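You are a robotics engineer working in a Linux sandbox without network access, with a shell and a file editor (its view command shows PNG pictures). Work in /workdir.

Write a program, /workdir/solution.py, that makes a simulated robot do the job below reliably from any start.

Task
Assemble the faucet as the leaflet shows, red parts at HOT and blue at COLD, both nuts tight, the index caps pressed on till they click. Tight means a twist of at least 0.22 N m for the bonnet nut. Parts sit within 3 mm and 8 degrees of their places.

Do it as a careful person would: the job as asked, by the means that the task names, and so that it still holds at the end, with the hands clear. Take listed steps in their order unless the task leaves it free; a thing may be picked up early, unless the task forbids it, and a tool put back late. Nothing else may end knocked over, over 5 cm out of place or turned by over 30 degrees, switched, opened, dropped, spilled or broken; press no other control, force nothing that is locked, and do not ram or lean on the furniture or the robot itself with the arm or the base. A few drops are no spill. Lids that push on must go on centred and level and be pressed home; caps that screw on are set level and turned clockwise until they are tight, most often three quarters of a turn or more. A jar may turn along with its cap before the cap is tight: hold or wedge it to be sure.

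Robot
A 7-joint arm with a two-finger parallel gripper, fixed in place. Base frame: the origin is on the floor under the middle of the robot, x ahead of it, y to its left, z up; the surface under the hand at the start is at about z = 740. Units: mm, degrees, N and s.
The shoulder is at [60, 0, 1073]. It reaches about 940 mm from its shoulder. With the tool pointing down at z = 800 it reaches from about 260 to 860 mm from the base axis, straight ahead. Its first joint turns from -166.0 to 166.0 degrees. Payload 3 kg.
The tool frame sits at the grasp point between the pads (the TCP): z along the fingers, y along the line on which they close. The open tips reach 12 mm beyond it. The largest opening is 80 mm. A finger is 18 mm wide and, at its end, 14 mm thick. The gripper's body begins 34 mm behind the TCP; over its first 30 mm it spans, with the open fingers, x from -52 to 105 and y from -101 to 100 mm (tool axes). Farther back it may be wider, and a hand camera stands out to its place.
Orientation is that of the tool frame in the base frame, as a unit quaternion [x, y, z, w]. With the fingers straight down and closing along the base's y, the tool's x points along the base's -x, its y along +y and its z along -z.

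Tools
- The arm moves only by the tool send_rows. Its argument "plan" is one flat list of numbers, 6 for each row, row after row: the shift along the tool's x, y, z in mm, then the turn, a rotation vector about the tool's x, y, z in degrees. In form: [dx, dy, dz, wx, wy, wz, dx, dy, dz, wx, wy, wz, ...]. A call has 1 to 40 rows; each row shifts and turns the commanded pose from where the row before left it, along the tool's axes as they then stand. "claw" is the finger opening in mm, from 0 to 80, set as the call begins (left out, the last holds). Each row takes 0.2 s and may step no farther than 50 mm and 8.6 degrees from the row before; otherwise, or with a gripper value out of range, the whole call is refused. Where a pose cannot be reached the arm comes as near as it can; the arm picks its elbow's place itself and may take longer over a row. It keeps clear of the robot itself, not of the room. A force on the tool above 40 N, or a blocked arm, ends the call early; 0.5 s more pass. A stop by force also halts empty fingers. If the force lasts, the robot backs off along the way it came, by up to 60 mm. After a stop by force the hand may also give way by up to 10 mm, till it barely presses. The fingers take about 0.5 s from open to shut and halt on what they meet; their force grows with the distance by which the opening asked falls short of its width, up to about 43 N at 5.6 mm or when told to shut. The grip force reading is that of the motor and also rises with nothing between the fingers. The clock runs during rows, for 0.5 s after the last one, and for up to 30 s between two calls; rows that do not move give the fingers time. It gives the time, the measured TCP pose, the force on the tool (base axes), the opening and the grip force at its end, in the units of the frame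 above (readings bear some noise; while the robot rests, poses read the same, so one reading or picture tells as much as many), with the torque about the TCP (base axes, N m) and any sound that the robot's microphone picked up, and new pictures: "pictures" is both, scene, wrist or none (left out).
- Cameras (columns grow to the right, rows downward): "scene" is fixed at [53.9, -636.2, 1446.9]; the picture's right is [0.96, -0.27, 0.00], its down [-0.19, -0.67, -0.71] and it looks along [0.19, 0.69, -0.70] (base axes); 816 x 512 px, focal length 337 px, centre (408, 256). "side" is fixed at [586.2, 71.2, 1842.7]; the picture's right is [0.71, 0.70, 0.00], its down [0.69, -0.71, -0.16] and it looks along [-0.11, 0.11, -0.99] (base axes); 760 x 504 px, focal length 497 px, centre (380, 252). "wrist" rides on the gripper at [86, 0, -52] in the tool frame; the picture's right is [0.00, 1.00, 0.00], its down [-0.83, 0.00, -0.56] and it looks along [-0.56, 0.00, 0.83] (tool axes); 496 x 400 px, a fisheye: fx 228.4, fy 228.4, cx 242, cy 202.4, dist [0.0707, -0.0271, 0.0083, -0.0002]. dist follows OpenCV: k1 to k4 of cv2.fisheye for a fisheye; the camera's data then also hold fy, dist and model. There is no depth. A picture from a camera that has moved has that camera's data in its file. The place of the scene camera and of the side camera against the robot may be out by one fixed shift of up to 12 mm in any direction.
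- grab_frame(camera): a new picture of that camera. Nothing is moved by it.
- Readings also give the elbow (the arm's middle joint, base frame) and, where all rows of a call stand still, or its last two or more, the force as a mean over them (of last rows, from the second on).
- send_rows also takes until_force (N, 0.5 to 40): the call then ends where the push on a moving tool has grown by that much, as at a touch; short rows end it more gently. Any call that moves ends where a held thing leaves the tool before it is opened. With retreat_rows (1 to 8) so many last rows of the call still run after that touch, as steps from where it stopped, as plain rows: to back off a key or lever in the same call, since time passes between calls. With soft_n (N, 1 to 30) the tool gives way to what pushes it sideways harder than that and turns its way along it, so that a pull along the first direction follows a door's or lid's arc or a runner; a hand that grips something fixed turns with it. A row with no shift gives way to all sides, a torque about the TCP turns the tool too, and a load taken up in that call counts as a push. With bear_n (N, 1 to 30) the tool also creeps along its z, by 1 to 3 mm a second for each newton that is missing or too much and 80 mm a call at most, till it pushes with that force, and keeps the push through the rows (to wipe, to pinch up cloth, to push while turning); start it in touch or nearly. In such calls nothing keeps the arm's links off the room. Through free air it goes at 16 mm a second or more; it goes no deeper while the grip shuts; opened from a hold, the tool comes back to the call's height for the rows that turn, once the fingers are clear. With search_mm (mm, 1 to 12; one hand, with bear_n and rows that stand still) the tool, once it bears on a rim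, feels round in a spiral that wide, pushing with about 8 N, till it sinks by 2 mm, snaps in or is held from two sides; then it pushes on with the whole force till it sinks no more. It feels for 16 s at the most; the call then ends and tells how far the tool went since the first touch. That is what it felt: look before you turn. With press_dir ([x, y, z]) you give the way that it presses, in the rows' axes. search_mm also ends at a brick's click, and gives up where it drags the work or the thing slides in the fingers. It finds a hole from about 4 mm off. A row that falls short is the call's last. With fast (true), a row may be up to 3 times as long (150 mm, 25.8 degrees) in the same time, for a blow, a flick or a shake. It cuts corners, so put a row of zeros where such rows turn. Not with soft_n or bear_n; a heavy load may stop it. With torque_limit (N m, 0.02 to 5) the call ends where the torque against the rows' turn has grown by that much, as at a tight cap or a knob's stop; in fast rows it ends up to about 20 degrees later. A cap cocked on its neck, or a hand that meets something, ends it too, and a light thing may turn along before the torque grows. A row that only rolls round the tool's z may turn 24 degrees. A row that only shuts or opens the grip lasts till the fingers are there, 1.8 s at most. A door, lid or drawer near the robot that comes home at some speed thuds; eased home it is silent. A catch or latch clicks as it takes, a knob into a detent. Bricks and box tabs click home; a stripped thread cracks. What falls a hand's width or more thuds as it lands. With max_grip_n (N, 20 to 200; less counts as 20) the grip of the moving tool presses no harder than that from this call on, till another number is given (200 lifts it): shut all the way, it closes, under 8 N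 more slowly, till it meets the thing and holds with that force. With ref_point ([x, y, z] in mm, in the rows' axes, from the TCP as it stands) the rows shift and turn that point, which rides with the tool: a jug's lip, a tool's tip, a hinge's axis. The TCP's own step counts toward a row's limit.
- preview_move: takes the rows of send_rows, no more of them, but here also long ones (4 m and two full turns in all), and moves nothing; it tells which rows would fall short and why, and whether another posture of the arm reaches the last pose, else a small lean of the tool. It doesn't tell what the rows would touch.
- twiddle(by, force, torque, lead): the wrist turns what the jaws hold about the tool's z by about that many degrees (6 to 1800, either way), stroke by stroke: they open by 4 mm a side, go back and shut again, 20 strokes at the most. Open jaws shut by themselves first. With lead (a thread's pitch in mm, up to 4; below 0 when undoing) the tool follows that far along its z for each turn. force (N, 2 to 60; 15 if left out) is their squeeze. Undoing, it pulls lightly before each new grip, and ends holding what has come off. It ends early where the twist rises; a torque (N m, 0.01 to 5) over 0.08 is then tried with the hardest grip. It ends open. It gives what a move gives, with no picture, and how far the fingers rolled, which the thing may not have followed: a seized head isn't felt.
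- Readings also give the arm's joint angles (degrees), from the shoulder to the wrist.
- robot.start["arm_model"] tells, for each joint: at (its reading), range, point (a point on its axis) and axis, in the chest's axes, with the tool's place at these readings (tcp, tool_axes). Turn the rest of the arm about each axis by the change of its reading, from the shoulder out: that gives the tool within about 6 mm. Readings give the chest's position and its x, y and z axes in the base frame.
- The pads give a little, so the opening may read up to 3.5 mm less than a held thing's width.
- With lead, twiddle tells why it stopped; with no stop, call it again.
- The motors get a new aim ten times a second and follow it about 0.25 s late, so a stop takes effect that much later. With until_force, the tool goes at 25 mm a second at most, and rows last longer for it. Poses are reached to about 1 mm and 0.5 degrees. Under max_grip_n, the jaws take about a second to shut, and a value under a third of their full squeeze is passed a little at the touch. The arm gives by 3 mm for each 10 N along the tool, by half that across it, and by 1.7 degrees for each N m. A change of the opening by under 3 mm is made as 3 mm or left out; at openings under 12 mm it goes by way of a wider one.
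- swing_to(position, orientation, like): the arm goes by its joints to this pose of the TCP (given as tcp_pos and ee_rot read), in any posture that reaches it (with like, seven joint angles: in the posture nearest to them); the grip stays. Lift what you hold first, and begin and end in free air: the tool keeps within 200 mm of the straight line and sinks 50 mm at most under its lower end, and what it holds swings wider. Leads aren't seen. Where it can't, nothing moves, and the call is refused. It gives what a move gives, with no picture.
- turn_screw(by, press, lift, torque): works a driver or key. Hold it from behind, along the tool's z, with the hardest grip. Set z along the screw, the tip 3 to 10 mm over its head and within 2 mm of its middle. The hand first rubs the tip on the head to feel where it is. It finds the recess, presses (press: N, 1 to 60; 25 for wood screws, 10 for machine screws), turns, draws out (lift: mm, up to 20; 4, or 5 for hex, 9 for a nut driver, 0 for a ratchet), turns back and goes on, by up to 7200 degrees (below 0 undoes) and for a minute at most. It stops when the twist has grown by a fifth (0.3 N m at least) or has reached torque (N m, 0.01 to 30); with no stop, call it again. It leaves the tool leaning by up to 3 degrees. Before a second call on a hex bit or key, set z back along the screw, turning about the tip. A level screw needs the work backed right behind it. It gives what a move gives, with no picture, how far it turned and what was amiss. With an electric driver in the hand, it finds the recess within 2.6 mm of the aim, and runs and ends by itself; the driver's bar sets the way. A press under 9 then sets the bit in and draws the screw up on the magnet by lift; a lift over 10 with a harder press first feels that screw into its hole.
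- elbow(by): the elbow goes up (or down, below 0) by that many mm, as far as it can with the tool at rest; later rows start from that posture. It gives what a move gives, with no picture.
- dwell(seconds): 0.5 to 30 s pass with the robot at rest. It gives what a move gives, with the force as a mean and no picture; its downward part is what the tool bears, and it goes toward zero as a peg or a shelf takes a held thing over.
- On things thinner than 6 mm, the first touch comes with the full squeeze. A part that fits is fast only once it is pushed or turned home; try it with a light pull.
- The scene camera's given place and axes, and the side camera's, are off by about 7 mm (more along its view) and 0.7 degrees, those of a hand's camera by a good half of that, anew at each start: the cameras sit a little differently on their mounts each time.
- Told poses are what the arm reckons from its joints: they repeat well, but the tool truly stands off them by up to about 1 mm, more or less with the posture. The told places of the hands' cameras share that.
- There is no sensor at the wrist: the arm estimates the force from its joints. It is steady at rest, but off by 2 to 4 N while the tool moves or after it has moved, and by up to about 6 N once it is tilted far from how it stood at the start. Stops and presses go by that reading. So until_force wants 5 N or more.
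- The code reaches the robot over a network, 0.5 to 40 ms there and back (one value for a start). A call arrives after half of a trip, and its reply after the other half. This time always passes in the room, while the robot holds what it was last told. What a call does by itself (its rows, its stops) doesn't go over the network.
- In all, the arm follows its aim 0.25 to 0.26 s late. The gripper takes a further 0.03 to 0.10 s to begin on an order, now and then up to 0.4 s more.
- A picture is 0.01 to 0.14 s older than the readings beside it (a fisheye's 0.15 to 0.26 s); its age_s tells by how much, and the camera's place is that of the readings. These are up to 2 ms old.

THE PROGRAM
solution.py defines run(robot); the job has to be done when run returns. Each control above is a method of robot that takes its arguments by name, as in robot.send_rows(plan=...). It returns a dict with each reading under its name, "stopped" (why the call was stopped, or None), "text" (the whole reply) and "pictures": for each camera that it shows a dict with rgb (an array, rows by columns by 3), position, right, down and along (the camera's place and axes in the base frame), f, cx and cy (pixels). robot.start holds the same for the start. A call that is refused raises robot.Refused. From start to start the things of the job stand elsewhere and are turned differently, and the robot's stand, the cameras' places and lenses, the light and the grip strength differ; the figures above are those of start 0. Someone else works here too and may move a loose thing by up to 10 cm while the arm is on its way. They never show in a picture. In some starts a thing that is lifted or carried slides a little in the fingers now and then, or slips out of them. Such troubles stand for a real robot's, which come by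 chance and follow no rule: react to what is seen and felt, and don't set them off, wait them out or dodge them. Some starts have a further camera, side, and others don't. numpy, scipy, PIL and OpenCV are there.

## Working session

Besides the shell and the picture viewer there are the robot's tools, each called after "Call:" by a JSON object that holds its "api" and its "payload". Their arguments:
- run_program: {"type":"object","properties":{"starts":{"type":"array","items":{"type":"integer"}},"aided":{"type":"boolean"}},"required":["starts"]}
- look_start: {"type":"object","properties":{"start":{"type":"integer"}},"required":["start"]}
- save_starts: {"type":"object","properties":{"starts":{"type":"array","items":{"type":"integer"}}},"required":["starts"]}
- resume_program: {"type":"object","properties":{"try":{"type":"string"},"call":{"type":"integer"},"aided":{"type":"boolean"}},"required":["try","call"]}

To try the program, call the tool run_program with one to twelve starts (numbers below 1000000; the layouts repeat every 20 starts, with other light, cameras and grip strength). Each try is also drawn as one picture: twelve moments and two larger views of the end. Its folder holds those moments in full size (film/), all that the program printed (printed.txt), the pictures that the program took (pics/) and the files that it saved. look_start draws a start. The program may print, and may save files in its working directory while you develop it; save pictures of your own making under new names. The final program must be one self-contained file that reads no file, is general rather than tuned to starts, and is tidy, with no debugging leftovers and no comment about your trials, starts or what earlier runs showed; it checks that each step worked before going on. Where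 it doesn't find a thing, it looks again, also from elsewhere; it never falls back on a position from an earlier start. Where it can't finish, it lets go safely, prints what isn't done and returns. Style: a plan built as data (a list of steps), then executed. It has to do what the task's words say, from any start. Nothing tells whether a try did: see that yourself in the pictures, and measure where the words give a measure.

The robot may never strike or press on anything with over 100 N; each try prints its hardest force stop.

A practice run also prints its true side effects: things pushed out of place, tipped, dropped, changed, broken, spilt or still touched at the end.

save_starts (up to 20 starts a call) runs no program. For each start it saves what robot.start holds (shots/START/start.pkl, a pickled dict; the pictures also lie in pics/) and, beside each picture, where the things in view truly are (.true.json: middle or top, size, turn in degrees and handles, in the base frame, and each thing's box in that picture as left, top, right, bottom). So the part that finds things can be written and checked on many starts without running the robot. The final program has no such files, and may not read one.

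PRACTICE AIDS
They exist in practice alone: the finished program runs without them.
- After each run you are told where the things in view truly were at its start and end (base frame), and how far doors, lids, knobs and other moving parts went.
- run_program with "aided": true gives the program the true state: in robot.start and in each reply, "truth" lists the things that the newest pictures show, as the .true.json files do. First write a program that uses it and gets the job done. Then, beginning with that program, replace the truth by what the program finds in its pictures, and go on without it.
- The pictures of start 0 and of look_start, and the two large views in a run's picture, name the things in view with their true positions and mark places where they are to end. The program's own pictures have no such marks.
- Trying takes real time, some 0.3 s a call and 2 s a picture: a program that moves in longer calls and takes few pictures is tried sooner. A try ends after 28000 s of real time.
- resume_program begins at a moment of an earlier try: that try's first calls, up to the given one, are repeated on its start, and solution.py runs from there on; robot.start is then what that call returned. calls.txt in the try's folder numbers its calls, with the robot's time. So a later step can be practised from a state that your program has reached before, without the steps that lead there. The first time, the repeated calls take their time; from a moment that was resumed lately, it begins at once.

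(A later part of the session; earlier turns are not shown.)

```bash
cd /workdir/dev/src; cat a_head.py b_view.py c_shapes.py
```

```text
"""Assemble a two-handle faucet from the loose parts on the table, as its leaflet shows.

The wrist camera finds the faucet, calibrates its own mount on the granite slab and maps
the table. PLAN then lists the parts in the leaflet's order. Each one is measured from
close by, gripped, watched in the hand, fitted by feel and checked in its place.
Units: mm, degrees, N and N m, in the robot's base frame.
"""
from dataclasses import dataclass, field
from functools import lru_cache
from itertools import chain, combinations, product

import cv2
import numpy as np
from scipy.optimize import least_squares
from scipy.spatial import cKDTree
from scipy.spatial.transform import Rotation

TABLE = 740.0
SHOULDER = np.array([60.0, 0.0, 1073.0])
UP = np.array([0.0, 0.0, 1.0])

# The faucet's own frame has x towards the leaflet, and y along the two valve necks.
SLAB_TOP, SLAB_HALF = TABLE + 25, (60.0, 120.0)
DECK_TOP, DECK_HALF = TABLE + 47, (28.0, 83.0)
NECK_TOP, NECK_Y = TABLE + 59.5, 51.0
STEM_TOP = DECK_TOP + 64
LABEL_X, LABEL_Y = -46.0, 70.5
ROD_HOLE_X = 19.3
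FRONT_LIMIT = -215.0  # parts are kept behind this x, well clear of the table's edge


class Failed(Exception):
    """A step could not be done."""


def turn(axis, degrees):
    return Rotation.from_euler(axis, degrees, degrees=True).as_matrix()


def wrap(degrees):
    return (degrees + 180.0) % 360.0 - 180.0


def bearing(vector):
    return float(np.degrees(np.arctan2(vector[1], vector[0])))


def heading(yaw):
    return turn("z", yaw)[:, 0]


def at_height(point, z):
    return np.array([point[0], point[1], z], float)


def unit(vector):
    return vector / (np.linalg.norm(vector, axis=-1, keepdims=True) + 1e-9)


def ramp(value, low, high):
    """0 at `low`, 1 at `high`, and level beyond them."""
    return np.clip((value - low) / (high - low), 0.0, 1.0)


def best_of(rated):
    """The item with the highest rating among (rating, item) pairs, or None."""
    return max(rated, key=lambda pair: pair[0], default=(0, None))[1]


def first(items):
    """The first item that isn't None, or None."""
    return next(filter(None, items), None)


def circle(radius, z=0.0, count=24):
    angle = (np.arange(count) + 0.5) * 2 * np.pi / count
    return np.stack([radius * np.cos(angle), radius * np.sin(angle), np.full(count, float(z))], 1)


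@dataclass
class Pose:
    p: np.ndarray
    R: np.ndarray = field(default_factory=lambda: np.eye(3))

    def __matmul__(self, other):
        return Pose(self.p + self.R @ other.p, self.R @ other.R)

    def inverse(self):
        return Pose(-self.R.T @ self.p, self.R.T)

    def out(self, points):
        """Points of this frame, in the frame around it."""
        return np.asarray(points, float) @ self.R.T + self.p

    def into(self, points):
        return (np.asarray(points, float) - self.p) @ self.R

    def moved(self, motion):
        """After a shift and a turn (a rotation vector), both in its own axes."""
        return self @ Pose(motion[:3], Rotation.from_rotvec(motion[3:], degrees=True).as_matrix())

    def motion_to(self, other):
        step = self.inverse() @ other
        return np.r_[step.p, Rotation.from_matrix(step.R).as_rotvec(degrees=True)]

    def shifted(self, shift):
        return Pose(self.p + shift, self.R)

    def at_z(self, z):
        return Pose(at_height(self.p, z), self.R)

    @property
    def tilt(self):
        return float(np.degrees(np.arccos(np.clip(self.R[2, 2], -1, 1))))


def hand_axes(yaw, lean=0.0):
    """Fingers down, the camera looking along `yaw`; a lean swings the camera's side up."""
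    return turn("z", yaw) @ turn("y", lean) @ np.diag([-1.0, 1.0, -1.0])


def hand_yaw(axes):
    return bearing([axes[1, 1], -axes[0, 1]])


# ---------------------------------------------------------------- pictures

CAMERA_AT = np.array([86.0, 0.0, -52.0])
CAMERA_AXES = Rotation.from_matrix([[0, -0.827, -0.562], [1, 0, 0], [0, -0.562, 0.827]]).as_matrix()


class View:
    """A wrist picture with the pose from which it was taken."""

    def __init__(self, picture, opening, mount, wood=None):
        self.focal = np.array([picture["f"], picture.get("fy", picture["f"])])
        self.centre = np.array([picture["cx"], picture["cy"]])
        self.dist = np.array(picture["dist"], float)
        axes = np.array([picture["right"], picture["down"], picture["along"]]).T
        self.told = Pose(np.array(picture["position"], float), Rotation.from_matrix(axes).as_matrix())
        self.tool = self.told @ Pose(CAMERA_AT, CAMERA_AXES).inverse()
        self.set_mount(mount)
        self.rgb = np.asarray(picture["rgb"])[..., :3].astype(np.float32)
        log = np.log(cv2.GaussianBlur(self.rgb, (0, 0), 0.9) + 8)
        tint = log[..., [0, 2]] - log[..., [1]]
        self.clear = self.clear_of_hand(opening)
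        if wood is None:
            warm = (tint[..., 0] - tint[..., 1] > 0.4) & (self.clear > 0)
            wood = np.median(tint[warm], 0) if warm.sum() > 2000 else np.array([0.3, -0.37])
        self.wood = wood
        self.colour = np.dstack([tint - wood, log.mean(2)]).astype(np.float32)
        self.shades = shades_of(self.colour, self.clear)
        down, right = np.gradient(self.colour, axis=(0, 1))
        self.edges = np.dstack([(a * b).sum(2) for a, b in ((right, right), (right, down), (down, down))])

    def set_mount(self, mount):
        """Correct the told camera pose by a shift and a turn in the camera's axes."""
        self.camera = self.told.moved(mount)

    def stretch(self, angle):
        return 1 + angle ** 2 * np.polyval(self.dist[::-1], angle ** 2)

    def project(self, points):
        q = self.camera.into(points)
        radius = np.hypot(q[..., 0], q[..., 1]) + 1e-9
        angle = np.minimum(np.arctan2(radius, q[..., 2]), 1.7)
        return self.centre + self.focal * q[..., :2] * (angle * self.stretch(angle) / radius)[..., None]

    def ray(self, pixels):
        d = (np.asarray(pixels, float) - self.centre) / self.focal
        radius = np.hypot(d[..., 0], d[..., 1]) + 1e-9
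        angle = radius
        for _ in range(8):
            angle = radius / self.stretch(angle)
        return np.concatenate([d * (np.sin(angle) / radius)[..., None], np.cos(angle)[..., None]], -1) @ self.camera.R.T

    def on_plane(self, pixels, z):
        ray = self.ray(pixels)
        return self.camera.p + ray * ((z - self.camera.p[2]) / np.minimum(ray[..., 2], -1e-3))[..., None]

    def clear_of_hand(self, opening):
        """1 where the picture shows the room, 0 at the hand and outside the lens's circle."""
        mask = np.zeros(self.rgb.shape[:2], np.uint8)
        cv2.circle(mask, tuple(int(c) for c in self.centre), int(1.13 * self.focal[0]), 1, -1)
        edge = self.project(self.tool.out([[30, y, -32] for y in range(-100, 101, 10)]))
        body = np.vstack([edge, [[2000, edge[-1, 1]], [2000, 2000], [-2000, 2000], [-2000, edge[0, 1]]]])
        cv2.fillPoly(mask, [body.astype(np.int32)], 0)
        for side in (-1, 1):
            corners = [[x, side * (opening / 2 + y), z] for x in (-10, 10) for y, z in
                       ((0, 12), (14, 12), (0, -36), (27, -22), (27, -36))]
            hull = cv2.convexHull(self.project(self.tool.out(corners)).astype(np.int32))
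            cv2.fillConvexPoly(mask, hull, 0)
        return mask.astype(np.float32)

    @staticmethod
    def sample(image, pixels):
        """The image at an array of pixels of any shape."""
        flat = np.asarray(pixels, np.float32).reshape(-1, 2)
        grid = np.resize(flat, (len(flat) // 1024 + 1, 1024, 2))
        values = cv2.remap(image, grid, None, cv2.INTER_LINEAR)
        return values.reshape(-1, *image.shape[2:])[:len(flat)].reshape(pixels.shape[:-1] + image.shape[2:])

    def shows(self, points):
        return self.sample(self.clear, self.project(points)) > 0.5


def shades_of(colour, clear):
    """How much each pixel looks like each material, from 0 to 1."""
    red, blue, light = np.moveaxis(colour, 2, 0)
    wood = ramp(np.hypot(red, blue), 0.28, 0.14)
    weight = wood * clear + 1e-4
    wood_light = cv2.GaussianBlur(light * weight, (0, 0), 30) / cv2.GaussianBlur(weight, (0, 0), 30)
    return {"red": ramp(red, 0.15, 0.4) * ramp(blue, -0.15, 0.05),
            "blue": ramp(blue - red, 0.9, 1.3),
            "brass": ramp(-blue - 0.5 * red, 0.18, 0.4),
            "grey": ramp(blue - red, 0.22, 0.4) * ramp(blue - red, 1.0, 0.8),
            "dark": ramp(wood_light - light, 0.15, 0.45),
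            "wood": wood}


def blend(views, points, material):
    """How much each point looks like the material, over the views that show it."""
    total, count = 0.0, 1e-3
    for view in views:
        pixels = view.project(points)
        clear = view.sample(view.clear, pixels)
        total, count = total + clear * view.sample(view.shades[material], pixels), count + clear
    return total / count


def plane_grid(frame, half, step):
    """Points on a frame's xy plane; rows run along its x, columns along its y."""
    x, y = np.meshgrid(*(np.arange(-h, h + step / 2, step) for h in half), indexing="ij")
    return frame.out(np.stack([x, y, np.zeros_like(x)], -1))


def peaks(score, spacing, least):
    """The local maxima of a score map, best first."""
    score = score.astype(np.float32)
    top = (score >= cv2.dilate(score, np.ones((spacing, spacing), np.uint8))) & (score > least)
    found = []
    for cell in sorted(map(tuple, np.argwhere(top)), key=lambda c: -score[c]):
        if all(max(abs(cell[0] - c[0]), abs(cell[1] - c[1])) > spacing // 2 for c in found):
            found.append(cell)
    return found


def summit(score):
    """Where a score map is highest, to a fraction of a cell; None if that is on its border."""
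    i, j = np.unravel_index(np.argmax(score), score.shape)
    if not (0 < i < score.shape[0] - 1 and 0 < j < score.shape[1] - 1):
        return None
    lines = score[i - 1:i + 2, j], score[i, j - 1:j + 2]
    return np.array([i, j]) + [(a - c) / (2 * (a - 2 * b + c) - 1e-9) for a, b, c in lines]
# ---------------------------------------------------------------- round things and their outlines

@dataclass(frozen=True)
class Kind:
    """A round thing, with its origin at the middle of its foot and z along its axis."""
    name: str
    profile: tuple  # (radius, height), from the foot up
    rims: tuple = ()  # further circles that may show, as (radius, height)
    shade: str = ""  # the material that shows however it rests
    marks: tuple = ()  # (material, radius, height) of circles that show that material while it stands
    hub: float = 0.0  # the height of the middle of its bulk
    grip: float = 0.0  # the TCP's height over the foot when it is held upright
    bore: float = 0.0  # the radius of the hollow that goes right through it
    wall: float = 0.0  # the opening at which the fingers hold it by its wall, if they can
    contrast: float = 0.1  # the least score of its outline where it shows well
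    flipped: float = 0.87  # the weight that its upside-down outline gets against those of its other poses
    rest: float = 0.0  # the height of its foot over the table while it waits
    slope: float = 0.0  # of its axis when it lies on its side

    @property
    def height(self):
        return self.profile[-1][1]

    @property
    def radius(self):
        return max(radius for radius, _ in self.profile)

    @property
    def width(self):
        """Its width between the pads."""
        return 2 * float(self.radius_at(self.grip - np.arange(11)).max())

    def radius_at(self, heights):
        radii, levels = np.transpose(self.profile)
        return np.interp(heights, levels, radii, left=0, right=0)

    @lru_cache(maxsize=None)
    def surface(self):
        """Points on its mantle, no more than some 6 mm apart."""
        heights = np.r_[np.arange(0, self.height, 6), [z for _, z in self.profile]]
        return np.vstack([circle(r, z, int(r) + 4) for r, z in zip(self.radius_at(heights), heights)])

    def outline(self, eye):
        """Points on the edges that show from `eye`, and the edges' directions there."""
        points = [circle(radius, z, int(3 * radius) + 8) for radius, z in self.profile + self.rims]
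        directions = [unit(np.cross(UP, ring)) for ring in points]
        away = np.hypot(*eye[:2])
        for (low, high), side in product(zip(self.profile, self.profile[1:]), (-1, 1)):
            count = int((high[1] - low[1]) / 2 * away / np.linalg.norm(eye))
            if away > 2 * low[0] and count > 1:
                limb = turn("z", bearing(eye) + side * np.degrees(np.arccos(low[0] / away)))
                points.append(np.linspace(limb @ [low[0], 0, low[1]], limb @ [high[0], 0, high[1]], count + 2)[1:-1])
                directions.append(np.tile(unit(points[-1][1] - points[-1][0]), (count, 1)))
        points, directions = np.vstack(points), np.vstack(directions)
        sight = points[:, None] + unit(eye - points)[:, None] * np.arange(1, 90, 1.0)[:, None]
        radial = np.hypot(sight[..., 0], sight[..., 1])
        shown = ~((radial < self.radius_at(sight[..., 2]) - 0.2) & (radial > self.bore + 0.2)).any(1)
        return points[shown], directions[shown]

    def tipping(self, degrees):
        """The motions that tip it about its hub, round its x and its y."""
        shift = np.radians(degrees) * self.hub
        return np.array([[0, shift, 0, degrees, 0, 0], [-shift, 0, 0, 0, degrees, 0]])


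def cartridge(colour):
    return Kind(f"{colour} cartridge", ((9.5, 0), (9.5, 22), (4, 22.1), (4, 64)), shade=colour,
                marks=((colour, 7, 11), ("brass", 1.5, 56)), hub=11, grip=50)


def cap(colour):
    return Kind(f"{colour} cap", ((9.4, 0), (9.4, 13), (7.9, 15)), rims=((4.4, 0),), shade=colour,
                marks=((colour, 5, 9), (colour, 2, 14)), hub=7.5, grip=18.5, flipped=1.2)


RED_CARTRIDGE, BLUE_CARTRIDGE, RED_CAP, BLUE_CAP = cartridge("red"), cartridge("blue"), cap("red"), cap("blue")
NUT = Kind("bonnet nut", ((18.1, 0), (18.1, 20)), rims=((4.8, 20), (13.5, 0)), shade="brass",
           marks=(("brass", 13, 12),), hub=10, grip=23.5, flipped=1.2)
COLLAR = Kind("collar", ((24.5, 0), (22.5, 26)), rims=((20, 26), (19.5, 0)), shade="grey",
              marks=(("dark", 10, 22),), hub=13, grip=30, bore=20, wall=6)
KNOB = Kind("knob", ((22.5, 0), (25.2, 11), (25.2, 21), (21.3, 31), (17, 34)), rims=((10.2, 34), (3.5, 0)),
            shade="grey", marks=(("grey", 18, 20),), hub=17, grip=22, contrast=0.055, flipped=0.75)
ROD = Kind("lift rod", ((2, 0), (2, 76), (6.9, 76.1), (6.9, 89), (4.9, 91)), shade="grey",
           marks=(("grey", 3, 90), ("wood", 14, 90)), hub=84, grip=84, rest=5, slope=3.7)
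ROD_BLOCK = Kind("rod block", ((36, 0), (36, 30), (18, 30.1)))
NECK = Kind("valve neck", ((13.6, 0), (13.6, NECK_TOP - DECK_TOP)), rims=((10.2, NECK_TOP - DECK_TOP),))
SEARCH_ORDER = (RED_CARTRIDGE, BLUE_CARTRIDGE, NUT, KNOB, RED_CAP, BLUE_CAP, COLLAR, ROD)  # the most distinct first


@dataclass(eq=False)
class Thing:
    kind: Kind
    pose: Pose

    @property
    def hub(self):
        return self.pose.out([0, 0, self.kind.hub])

    @property
    def upright(self):
        return self.pose.tilt < 20

    @property
    def lying(self):
        return 20 <= self.pose.tilt < 160

    def points(self):
        return self.pose.out(self.kind.surface())

    def gap(self, points):
        """How far the points stay from the cylinder round it; below 0 where one is inside."""
        x, y, z = self.pose.into(points).T
        return np.maximum(np.hypot(x, y) - self.kind.radius, np.abs(z - self.kind.height / 2) - self.kind.height / 2).min()


def edge_strengths(view, kind, pose, motions):
    """For each motion of the pose and each point of the outline, how well an edge in the picture follows it."""
    points, directions = kind.outline(pose.into(view.camera.p))
    pixels = view.project(pose.out(points))
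    shown = view.sample(view.clear, pixels) > 0.99
    if shown.sum() < 10:
        return np.zeros((len(motions), 1))
    a, b = unit(view.project(pose.out(points + 0.1 * directions)) - pixels)[shown].T
    turns = Rotation.from_rotvec(motions[:, 3:], degrees=True).as_matrix()
    moved = points[shown] @ turns.transpose(0, 2, 1) + motions[:, None, :3]
    xx, xy, yy = np.moveaxis(view.sample(view.edges, view.project(pose.out(moved))), -1, 0)
    along = a * a * xx + 2 * a * b * xy + b * b * yy
    return np.abs(xx + yy - along) ** 0.25 - np.abs(along) ** 0.25


def align(views, kind, pose, freedoms):
    """The pose whose outline fits the views best, and that fit's score.

    Each row of `freedoms` is a motion that the pose may make, at most, in either direction.
    """
    for scale, count in ((1.0, 25 if len(freedoms) < 3 else 15), (0.15, 9), (0.04, 7)):
        motions = np.array(list(product(np.linspace(-scale, scale, count), repeat=len(freedoms)))) @ freedoms
        scores = np.mean([edge_strengths(view, kind, pose, motions).mean(1) for view in views], 0)
        pose = pose.moved(motions[np.argmax(scores)])
    return pose, scores.max()


def sideways(reach):
    return np.eye(6)[:2] * reach


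def slid(view, kind, hold):
    """The held thing's new pose in the tool frame, where it has clearly slid or swung between the pads; or None."""
    pivot = np.array([0, 0, kind.grip - 6])
    slides = np.array(list(product(np.arange(-2, 28.1, 1), np.arange(-32, 32.1, 2))))
    motions = np.array([[*(pivot - turn("y", swing) @ (pivot + drop * UP)), 0, swing, 0] for drop, swing in slides])
    scores = edge_strengths(view, kind, view.tool @ hold, motions).mean(1)
    if scores[(np.abs(slides) <= (2, 4)).all(1)].max() < 0.7 * scores.max():
        return hold.moved(motions[np.argmax(scores)])
    return None


def shows_at(view, kind, pose):
    """Whether both the outline and the material of such a thing show at this pose."""
    pose, outline = align([view], kind, pose, sideways(5))
    return outline > kind.contrast and blend([view], pose.out(kind.surface()), kind.shade).mean() > 0.2


def evidence(views, thing):
    """How much of the pictures' edges the thing explains; an edge that fails to show counts against it."""
    return sum((edge_strengths(view, thing.kind, thing.pose, np.zeros((1, 6))) - 0.05).sum() for view in views)


def resting_poses(kind, spot):
    """The ways to rest with the hub over a spot, upright first: each a pose and the motions it is unsure by."""
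    yield Pose(spot + kind.rest * UP), sideways(12)
    if kind.height < 2 * kind.radius:
        yield Pose(spot + kind.height * UP, turn("x", 180)), sideways(12)
    for yaw in range(0, 360, 30):
        axes = turn("z", yaw) @ turn("y", 90 - kind.slope)
        yield Pose(spot + kind.radius * UP - kind.hub * axes[:, 2], axes), np.vstack([np.eye(6)[1:3] * 12, kind.tipping(15)[0]])


def identify(views, kind, spot):
    """The thing of this kind that rests near the spot, whichever way up, or None."""
    rated = []
    for pose, freedoms in resting_poses(kind, spot):
        pose, outline = align(views, kind, pose, freedoms)
        thing = Thing(kind, pose)
        if outline > 0.07 and blend(views, thing.points(), kind.shade).mean() > 0.08:
            rated.append((evidence(views, thing) * (1.0 if thing.upright or thing.lying else kind.flipped), thing))
    return best_of(rated)


def ring_mean(views, grid, material, radius, z):
    """How much a ring round each cell of the grid, lifted by z, shows the material."""
    step = np.linalg.norm((grid[0, 1] - grid[0, 0])[:2])
    size = int(radius / step) + 1
    x, y = np.mgrid[-size:size + 1, -size:size + 1] * step
    ring = ramp(np.abs(np.hypot(x, y) - radius), step, 0)
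    return cv2.filter2D(blend(views, grid + z * UP, material), -1, ring / ring.sum())


def on_wood(views, grid, kind):
    """How much the table's wood surrounds a thing of this kind at each cell of the grid."""
    return ramp(ring_mean(views, grid, "wood", kind.radius + 14, 0), 0.15, 0.5)


def find_standing(views, grid, free, wanted):
    """What looks like the wanted kinds, standing on the `free` cells of a table grid; the likeliest first."""
    found = []
    for kind in sorted(set(wanted), key=SEARCH_ORDER.index):
        likely = np.min([ring_mean(views, grid, material, radius, kind.rest + z) for material, radius, z in kind.marks], 0)
        likely = cv2.GaussianBlur(likely * on_wood(views, grid, kind), (0, 0), 1) * free
        candidates = []
        for cell in peaks(likely, 9, 0.2)[:45]:
            pose = Pose(grid[cell] + kind.rest * UP)
            near = [view for view in views if view.shows(pose.out([[0, 0, 0], [0, 0, kind.height]])).all()
                    and np.linalg.norm((view.camera.p - pose.p)[:2]) < 430]
            if near:
                pose, outline = align(near, kind, pose, sideways(10))
                marks = min(blend(near, pose.out(circle(radius, z)), material).mean() for material, radius, z in kind.marks)
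                if outline > 0.06 and marks > 0.3:
                    candidates.append((outline * marks, Thing(kind, pose)))
        found += [thing for _, thing in sorted(candidates, key=lambda candidate: -candidate[0])]
    return found


def sift(things, wanted):
    """The first of the things that make up the wanted kinds without standing in each other's places."""
    kept = []
    for thing in things:
        if sum(other.kind is thing.kind for other in kept) < wanted.count(thing.kind) and all(
                np.linalg.norm((thing.hub - other.hub)[:2]) > thing.kind.radius + other.kind.radius - 5 for other in kept):
            kept.append(thing)
    return kept
```

```bash
cd /workdir/dev/src; cat d_faucet.py e_scene.py f_arm.py
```

```text
# ---------------------------------------------------------------- the faucet

def spot_faucet(view):
    """The faucet's frame as one picture shows it: two brass necks on a grey slab, with wood all round. Or None."""
    grid = plane_grid(Pose(at_height(view.camera.p, NECK_TOP - 6)), (800, 800), 4)
    brass = cv2.GaussianBlur(view.sample(view.shades["brass"] * view.clear, view.project(grid)), (0, 0), 2.0)
    spots = [at_height(grid[cell], SLAB_TOP) for cell in peaks(brass, 9, 0.25)[:16]]
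    local = plane_grid(Pose(np.zeros(3)), (84, 150), 6).reshape(-1, 3)
    margin = np.max(np.abs(local[:, :2]) - SLAB_HALF, 1)
    rated = []
    for left, right in product(spots, spots):
        frame = Pose((left + right) / 2, turn("z", bearing(left - right) - 90))
        if abs(np.linalg.norm(left - right) - 2 * NECK_Y) > 14 or frame.R[:, 0] @ (frame.p - SHOULDER) < 0:
            continue
        slab, around = (points[view.shows(points)] for points in (frame.out(local[margin < -4]), frame.out(local[margin > 14])))
        if len(slab) > 0.7 * np.sum(margin < -4) and len(around) > 0.4 * np.sum(margin > 14):
            stone = np.mean(blend([view], slab, "grey") - blend([view], slab, "wood"))
            if stone > 0.5 and blend([view], around, "wood").mean() > 0.45:
                rated.append((stone, frame))
    return best_of(rated)


def read_labels(views, frame):
    """The side of the red HOT label, +1 or -1 along the faucet's y."""
    label = plane_grid(Pose(np.array([LABEL_X, LABEL_Y, 0])), (6, 16), 2).reshape(-1, 3)
    labels = frame.out([label, label * [1, -1, 1]])
    contrast = np.subtract(*(blend(views, labels, "red") - blend(views, labels, "blue")).mean(1))
    if abs(contrast) < 0.15:
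        raise Failed("the HOT and COLD labels do not show")
    return int(np.sign(contrast))


def calibrate(views, frame):
    """The correction of the camera's mount that makes all views agree on the slab's speckles."""
    spots = [(x, y) for x in (-45, 45) for y in range(-100, 101, 25)] + [(x, y) for x in (-15, 15) for y in (-103, 103)]
    half, mount = 12, np.zeros(6)
    for reach in (22, 4):
        window = plane_grid(Pose(np.zeros(3)), (half + reach,) * 2, 1.0)
        pairs = []
        for spot in spots:
            tiles = {}
            for view in views:
                pixels = view.project(frame.out(window + [*spot, 0]))
                if view.sample(view.clear, pixels[reach:-reach, reach:-reach]).min() > 0.5:
                    tile = view.sample(view.rgb[..., 1].copy(), pixels)
                    tiles[view] = cv2.GaussianBlur(tile, (0, 0), 0.9) - cv2.GaussianBlur(tile, (0, 0), 4)
            for one, other in combinations(tiles, 2):
                match = cv2.matchTemplate(tiles[other], tiles[one][reach:-reach, reach:-reach], cv2.TM_CCOEFF_NORMED)
                shift = summit(match) if match.max() > 0.6 else None
                if shift is not None:
                    ends = frame.out([[*spot, 0], [*(spot + shift - reach), 0]])
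                    pairs.append([views.index(one), *one.project(ends[0]), views.index(other), *other.project(ends[1])])
        if len(pairs) < 20:
            raise Failed("the slab shows too little to calibrate the camera on")
        sightings = np.reshape(pairs, (-1, 3))

        def mismatch(guess):
            points = np.zeros((len(sightings), 3))
            for index, view in enumerate(views):
                view.set_mount(guess)
                own = sightings[:, 0] == index
                points[own] = view.on_plane(sightings[own, 1:], SLAB_TOP)
            return np.r_[(points[::2] - points[1::2])[:, :2].ravel(), guess[:3] * 0.02, guess[3:] * 0.2]

        for scale in (3.0, 0.3):
            mount = least_squares(mismatch, mount, loss="cauchy", f_scale=scale).x
        mismatch(mount)
    return mount


def measure_necks(frame, views):
    """The faucet's frame from its two necks; `views` holds, for each side, views from above that neck."""
    necks = {}
    for side in (1, -1):
        guess = Pose(at_height(frame.out([0, side * NECK_Y, 0]), DECK_TOP))
        pose, score = align(views[side], NECK, guess, sideways(18))
        if score < 0.12:
            raise Failed("a valve neck does not show")
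        necks[side] = pose.p
    if abs(np.linalg.norm(necks[1] - necks[-1]) - 2 * NECK_Y) > 3:
        raise Failed("the valve necks are not as far apart as they should be")
    return Pose(at_height((necks[1] + necks[-1]) / 2, SLAB_TOP), turn("z", bearing(necks[1] - necks[-1]) - 90))


def spot_leaflet(views, frame):
    """The middle of the leaflet's front edge, with x towards its back, or None."""
    paper = np.zeros((13, 93), bool)
    paper[6:, 4:-4] = True
    kernel = np.where(paper, 1 / paper.sum(), -1 / (~paper).sum())
    best, best_score = None, 0.3
    for yaw in range(-30, 31, 2):
        axes = frame.R @ turn("z", yaw)
        grid = plane_grid(Pose(at_height(frame.out([200, 0, 0]), TABLE), axes), (160, 450), 5)
        score = cv2.filter2D(blend(views, grid, "grey"), -1, kernel, borderType=cv2.BORDER_REPLICATE)
        if score.max() > best_score:
            best, best_score = Pose(grid[np.unravel_index(np.argmax(score), score.shape)], axes), score.max()
    return best
# ---------------------------------------------------------------- room for the hand

def sheet(corner, along, across, spacing):
    """Points that cover a parallelogram."""
    a, b = (np.linspace(0, 1, int(np.linalg.norm(side) / spacing) + 2) for side in (along, across))
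    return (np.array(corner) + a[:, None, None] * along + b[:, None] * across).reshape(-1, 3)


def faucet_points(frame):
    """Points on the slab, the deck, the spout with its aerator, and the necks."""
    faces = [sheet([-x, -y, z], [2 * x, 0, 0], [0, 2 * y, 0], 8)
             for (x, y), z in ((SLAB_HALF, SLAB_TOP), (DECK_HALF, DECK_TOP), ((12, 140), TABLE + 8))]
    faces += [sheet([9, -14, NECK_TOP - depth], [-122, 0, 19.5], [0, 28, 0], 7) for depth in (4, 14, 24)]
    faces.append(circle(10, DECK_TOP - 4) - [100, 0, 0])
    faces += [circle(14, NECK_TOP) + [0, y, 0] for y in (-NECK_Y, NECK_Y)]
    return frame.at_z(0).out(np.vstack(faces))


def leaflet_points(edge):
    """Points on the leaflet's sloping face and the sides of its stand, with a margin."""
    faces = [sheet([-10, -218, 0], [193, 0, 265], [0, 436, 0], 14)]
    faces += [sheet([-10 + run, y, 0], [0, 0, run * 265 / 193], [14, 0, 0], 14) for run in range(20, 200, 28) for y in (-218, 218)]
    return edge.out(np.vstack(faces))


def hand_boxes(opening):
    """Centres and half sizes, in the tool frame, of boxes round the fingers, the gripper, the camera and the flange."""
    fingers = [[[-9, side * opening / 2, z], [9, side * (opening / 2 + thickness), z + 23]]
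               for side in (-1, 1) for z, thickness in ((-11, 14), (-34, 18))]
    corners = np.array(fingers + [[[-18, -98, -70], [18, 98, -34]], [[-32, -101, -100], [32, 101, -70]],
                                  [[-54, -22, -100], [0, 22, -43]], [[0, -20, -100], [105, 20, -68]],
                                  [[62, -20, -100], [105, 20, -45]], [[-55, -90, -260], [55, 90, -100]]])
    return corners.mean(1), np.ptp(corners, axis=1) / 2


def wrist_centre(pose):
    """The wrist lies 207 mm behind the TCP and 88 mm aside, towards the shoulder."""
    flange = pose.out([0, 0, -207])
    inward = SHOULDER - flange
    return flange + 88 * unit(inward - (inward @ pose.R[:, 2]) * pose.R[:, 2])


def headroom(pose, opening):
    """The height of the hand's or the wrist's lowest point over the table."""
    centres, halves = hand_boxes(opening)
    return min(*(pose.out(centres)[:, 2] - halves @ np.abs(pose.R[2])), wrist_centre(pose)[2] - 80) - TABLE


def clearance(points, pose, opening):
    """The least gap between the points and the hand or the wrist; the table must not be grazed at all."""
    if headroom(pose, opening) < 2:
        return -np.inf
    wrist = wrist_centre(pose)
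    across = unit(np.cross(pose.R[:, 2], SHOULDER - wrist))
    balls = wrist - 65 * across, wrist + 65 * across, wrist + 110 * unit(SHOULDER + 80 * UP - wrist)
    gap = min(np.linalg.norm(points - ball, axis=1).min() for ball in balls) - 65
    (centres, halves), local = hand_boxes(opening), pose.into(points)
    beyond = np.abs(local[np.abs(local[:, :2]).max(1) < 140, None] - centres) - halves
    return np.min(np.linalg.norm(np.maximum(beyond, 0), axis=2) + np.minimum(beyond.max(2), 0), initial=gap)
# ---------------------------------------------------------------- the arm

TWISTS = (-60.0, 190.0)  # the hand's yaw against the arm's bearing, as far as the wrist turns freely
REST = [0.0] * 6
PLAY = 11.0  # by which the open fingers are wider than what they are to grip


def azimuth(point):
    return bearing(point - SHOULDER)


def twist(pose):
    middle = np.mean(TWISTS)
    return wrap(hand_yaw(pose.R) - azimuth(pose.p) - middle) + middle


def within_reach(pose):
    return np.linalg.norm(wrist_centre(pose) - SHOULDER) < 712


def awkwardness(pose):
    """Grows as the wrist turns from the middle of its range, and as the hand comes close to the robot's body."""
    return (twist(pose) / 70 - 1) ** 2 + max(380 - np.linalg.norm((pose.p - SHOULDER)[:2]), 0) / 15


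def drawn_in(pose, radius):
    """The pose, brought no farther than `radius` from the arm's first axis."""
    outward = at_height(pose.p - SHOULDER, 0)
    return pose.shifted(-unit(outward) * max(np.linalg.norm(outward) - radius, 0))


def between(start, goal, step, swing):
    """Poses along the straight way to `goal`, turning the way round that the wrist allows."""
    roll = twist(goal) - twist(start) + wrap(azimuth(goal.p) - azimuth(start.p))
    rest = Rotation.from_matrix((turn("z", roll) @ start.R).T @ goal.R).as_rotvec()
    angle = np.hypot(roll, np.degrees(np.linalg.norm(rest)))
    count = int(np.ceil(max(np.linalg.norm(goal.p - start.p) / step, angle / swing, 1)))
    return [Pose(start.p + t * (goal.p - start.p), turn("z", t * roll) @ start.R @ Rotation.from_rotvec(t * rest).as_matrix())
            for t in np.arange(1, count + 1) / count]


class Arm:
    """Moves to poses in the base frame, keeps the newest readings, and keeps track of what it holds."""

    def __init__(self, robot):
        self.robot, self.clicks = robot, 0
        self.held = None
        self.hold, self.span = None, 0.0  # the held thing's pose in the tool frame, and its width between the pads
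        self.read(robot.start)
        self.aim = self.pose

    def read(self, reply):
        self.pose = Pose(np.array(reply["tcp_pos"], float), Rotation.from_quat(reply["ee_rot"]).as_matrix())
        self.opening = reply["opening"]
        self.force = np.array(reply["ft_force"], float)
        self.torque = reply["wrist_torque"][2]
        self.upper_arm_roll = reply["joint angles"][2]
        self.text = reply["text"]
        self.clicks += "snap" in self.text
        self.stopped = bool(reply["stopped"]) or "out of reach" in self.text
        if self.stopped:
            self.aim = self.pose
        if self.held:
            self.held.pose = self.pose @ self.hold
            if self.opening < self.span / 2 or "left the tool" in self.text:
                thing, self.aim = self.held, self.pose
                thing.pose = Pose(at_height(thing.hub, TABLE))
                self.open(self.span + PLAY)
                raise Failed(f"the {thing.kind.name} slipped out of the fingers")
        return reply

    def send(self, rows, **options):
        return self.read(self.robot.send_rows(plan=[float(value) for row in rows for value in row], **options))

    def move(self, *goals, step=45.0, swing=8.0, **options):
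        """Go to the goals in turn. False where the arm was stopped on the way."""
        poses = [self.aim]
        for goal in goals:
            if np.abs(poses[-1].motion_to(goal)).max() > 0.01:
                poses += poses[1:][-1:] + between(poses[-1], goal, step, swing)
        rows = [a.motion_to(b) for a, b in zip(poses, poses[1:])] or [REST]
        for done in range(0, len(rows), 40):
            self.send(rows[done:done + 40], **options)
            if self.stopped:
                return False
        self.aim = poses[-1]
        return True

    def lift(self, rise, **options):
        return self.move(self.aim.shifted(rise * UP), step=15, **options)

    def roll(self, degrees):
        """Turn the hand clockwise; the torque against that, as it then reads."""
        self.move(self.aim.moved(np.array([0, 0, 0, 0, 0, degrees])))
        return self.torque

    def lower(self, z, step=2.0, force=6.0):
        """Go straight down to z, or till something is touched. True at a touch."""
        above = self.aim
        if self.move(above.at_z(z), step=step, until_force=force):
            return False
        if "row's line" in self.text:
            self.aim = above.at_z(self.pose.p[2])
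        return True

    def feel_down(self, force, reach):
        """Bear straight down, and feel round for an opening."""
        self.send([REST] * 2, bear_n=force, search_mm=reach, press_dir=[float(value) for value in -self.aim.R[2]])
        self.aim = self.pose

    def shut(self, width, force=200):
        """Shut the fingers. True where they halt on something of this width."""
        self.send([REST] * 3, claw=0, max_grip_n=force)
        return abs(self.opening - width + 1) < 4

    def open(self, opening):
        """Let go. A jolt may halt the fingers, so they are asked again till they are open."""
        self.held = None
        for _ in range(4):
            self.send([REST] * 3, claw=float(opening))
            if self.opening > opening - 3.5 and not self.stopped:
                return
        raise Failed("the fingers do not open")

    def take(self, thing, level, span):
        """Grip the thing at this level of its axis. Unless they take it by its ends, the pads bring the axis into their plane."""
        if not self.shut(span):
            self.open(span + PLAY)
            raise Failed(f"the fingers did not close on the {thing.kind.name}")
        self.held, self.span, self.hold = thing, span, self.pose.inverse() @ thing.pose
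        if abs(self.hold.R[1, 2]) < 0.7:
            axes = turn("y", np.degrees(np.arctan2(self.hold.R[0, 2], self.hold.R[2, 2])))
            x, y, z = self.hold.out([0, 0, level])
            self.hold = Pose([x, np.sign(y) * (thing.kind.radius_at(level) - span / 2), z] - level * axes[:, 2], axes)

    def picture(self):
        """A wrist picture, taken once the hand has come to rest."""
        return self.send([REST], pictures="wrist")["pictures"]["wrist"]

    def settle(self):
        """In free air, bring the reckoned aim halfway to the measured pose."""
        self.aim = self.aim.moved(self.aim.motion_to(self.pose) / 2)

    def swing_to(self, pose):
        """Go to the pose by the joints, with the elbow straight over the line from shoulder to wrist."""
        self.read(self.robot.swing_to(position=pose.p.tolist(), orientation=Rotation.from_matrix(pose.R).as_quat().tolist(),
                                      like=[azimuth(pose.p), 0, 0, 130, 0, 60, -twist(pose)]))
        self.aim = self.pose if self.stopped else pose
```

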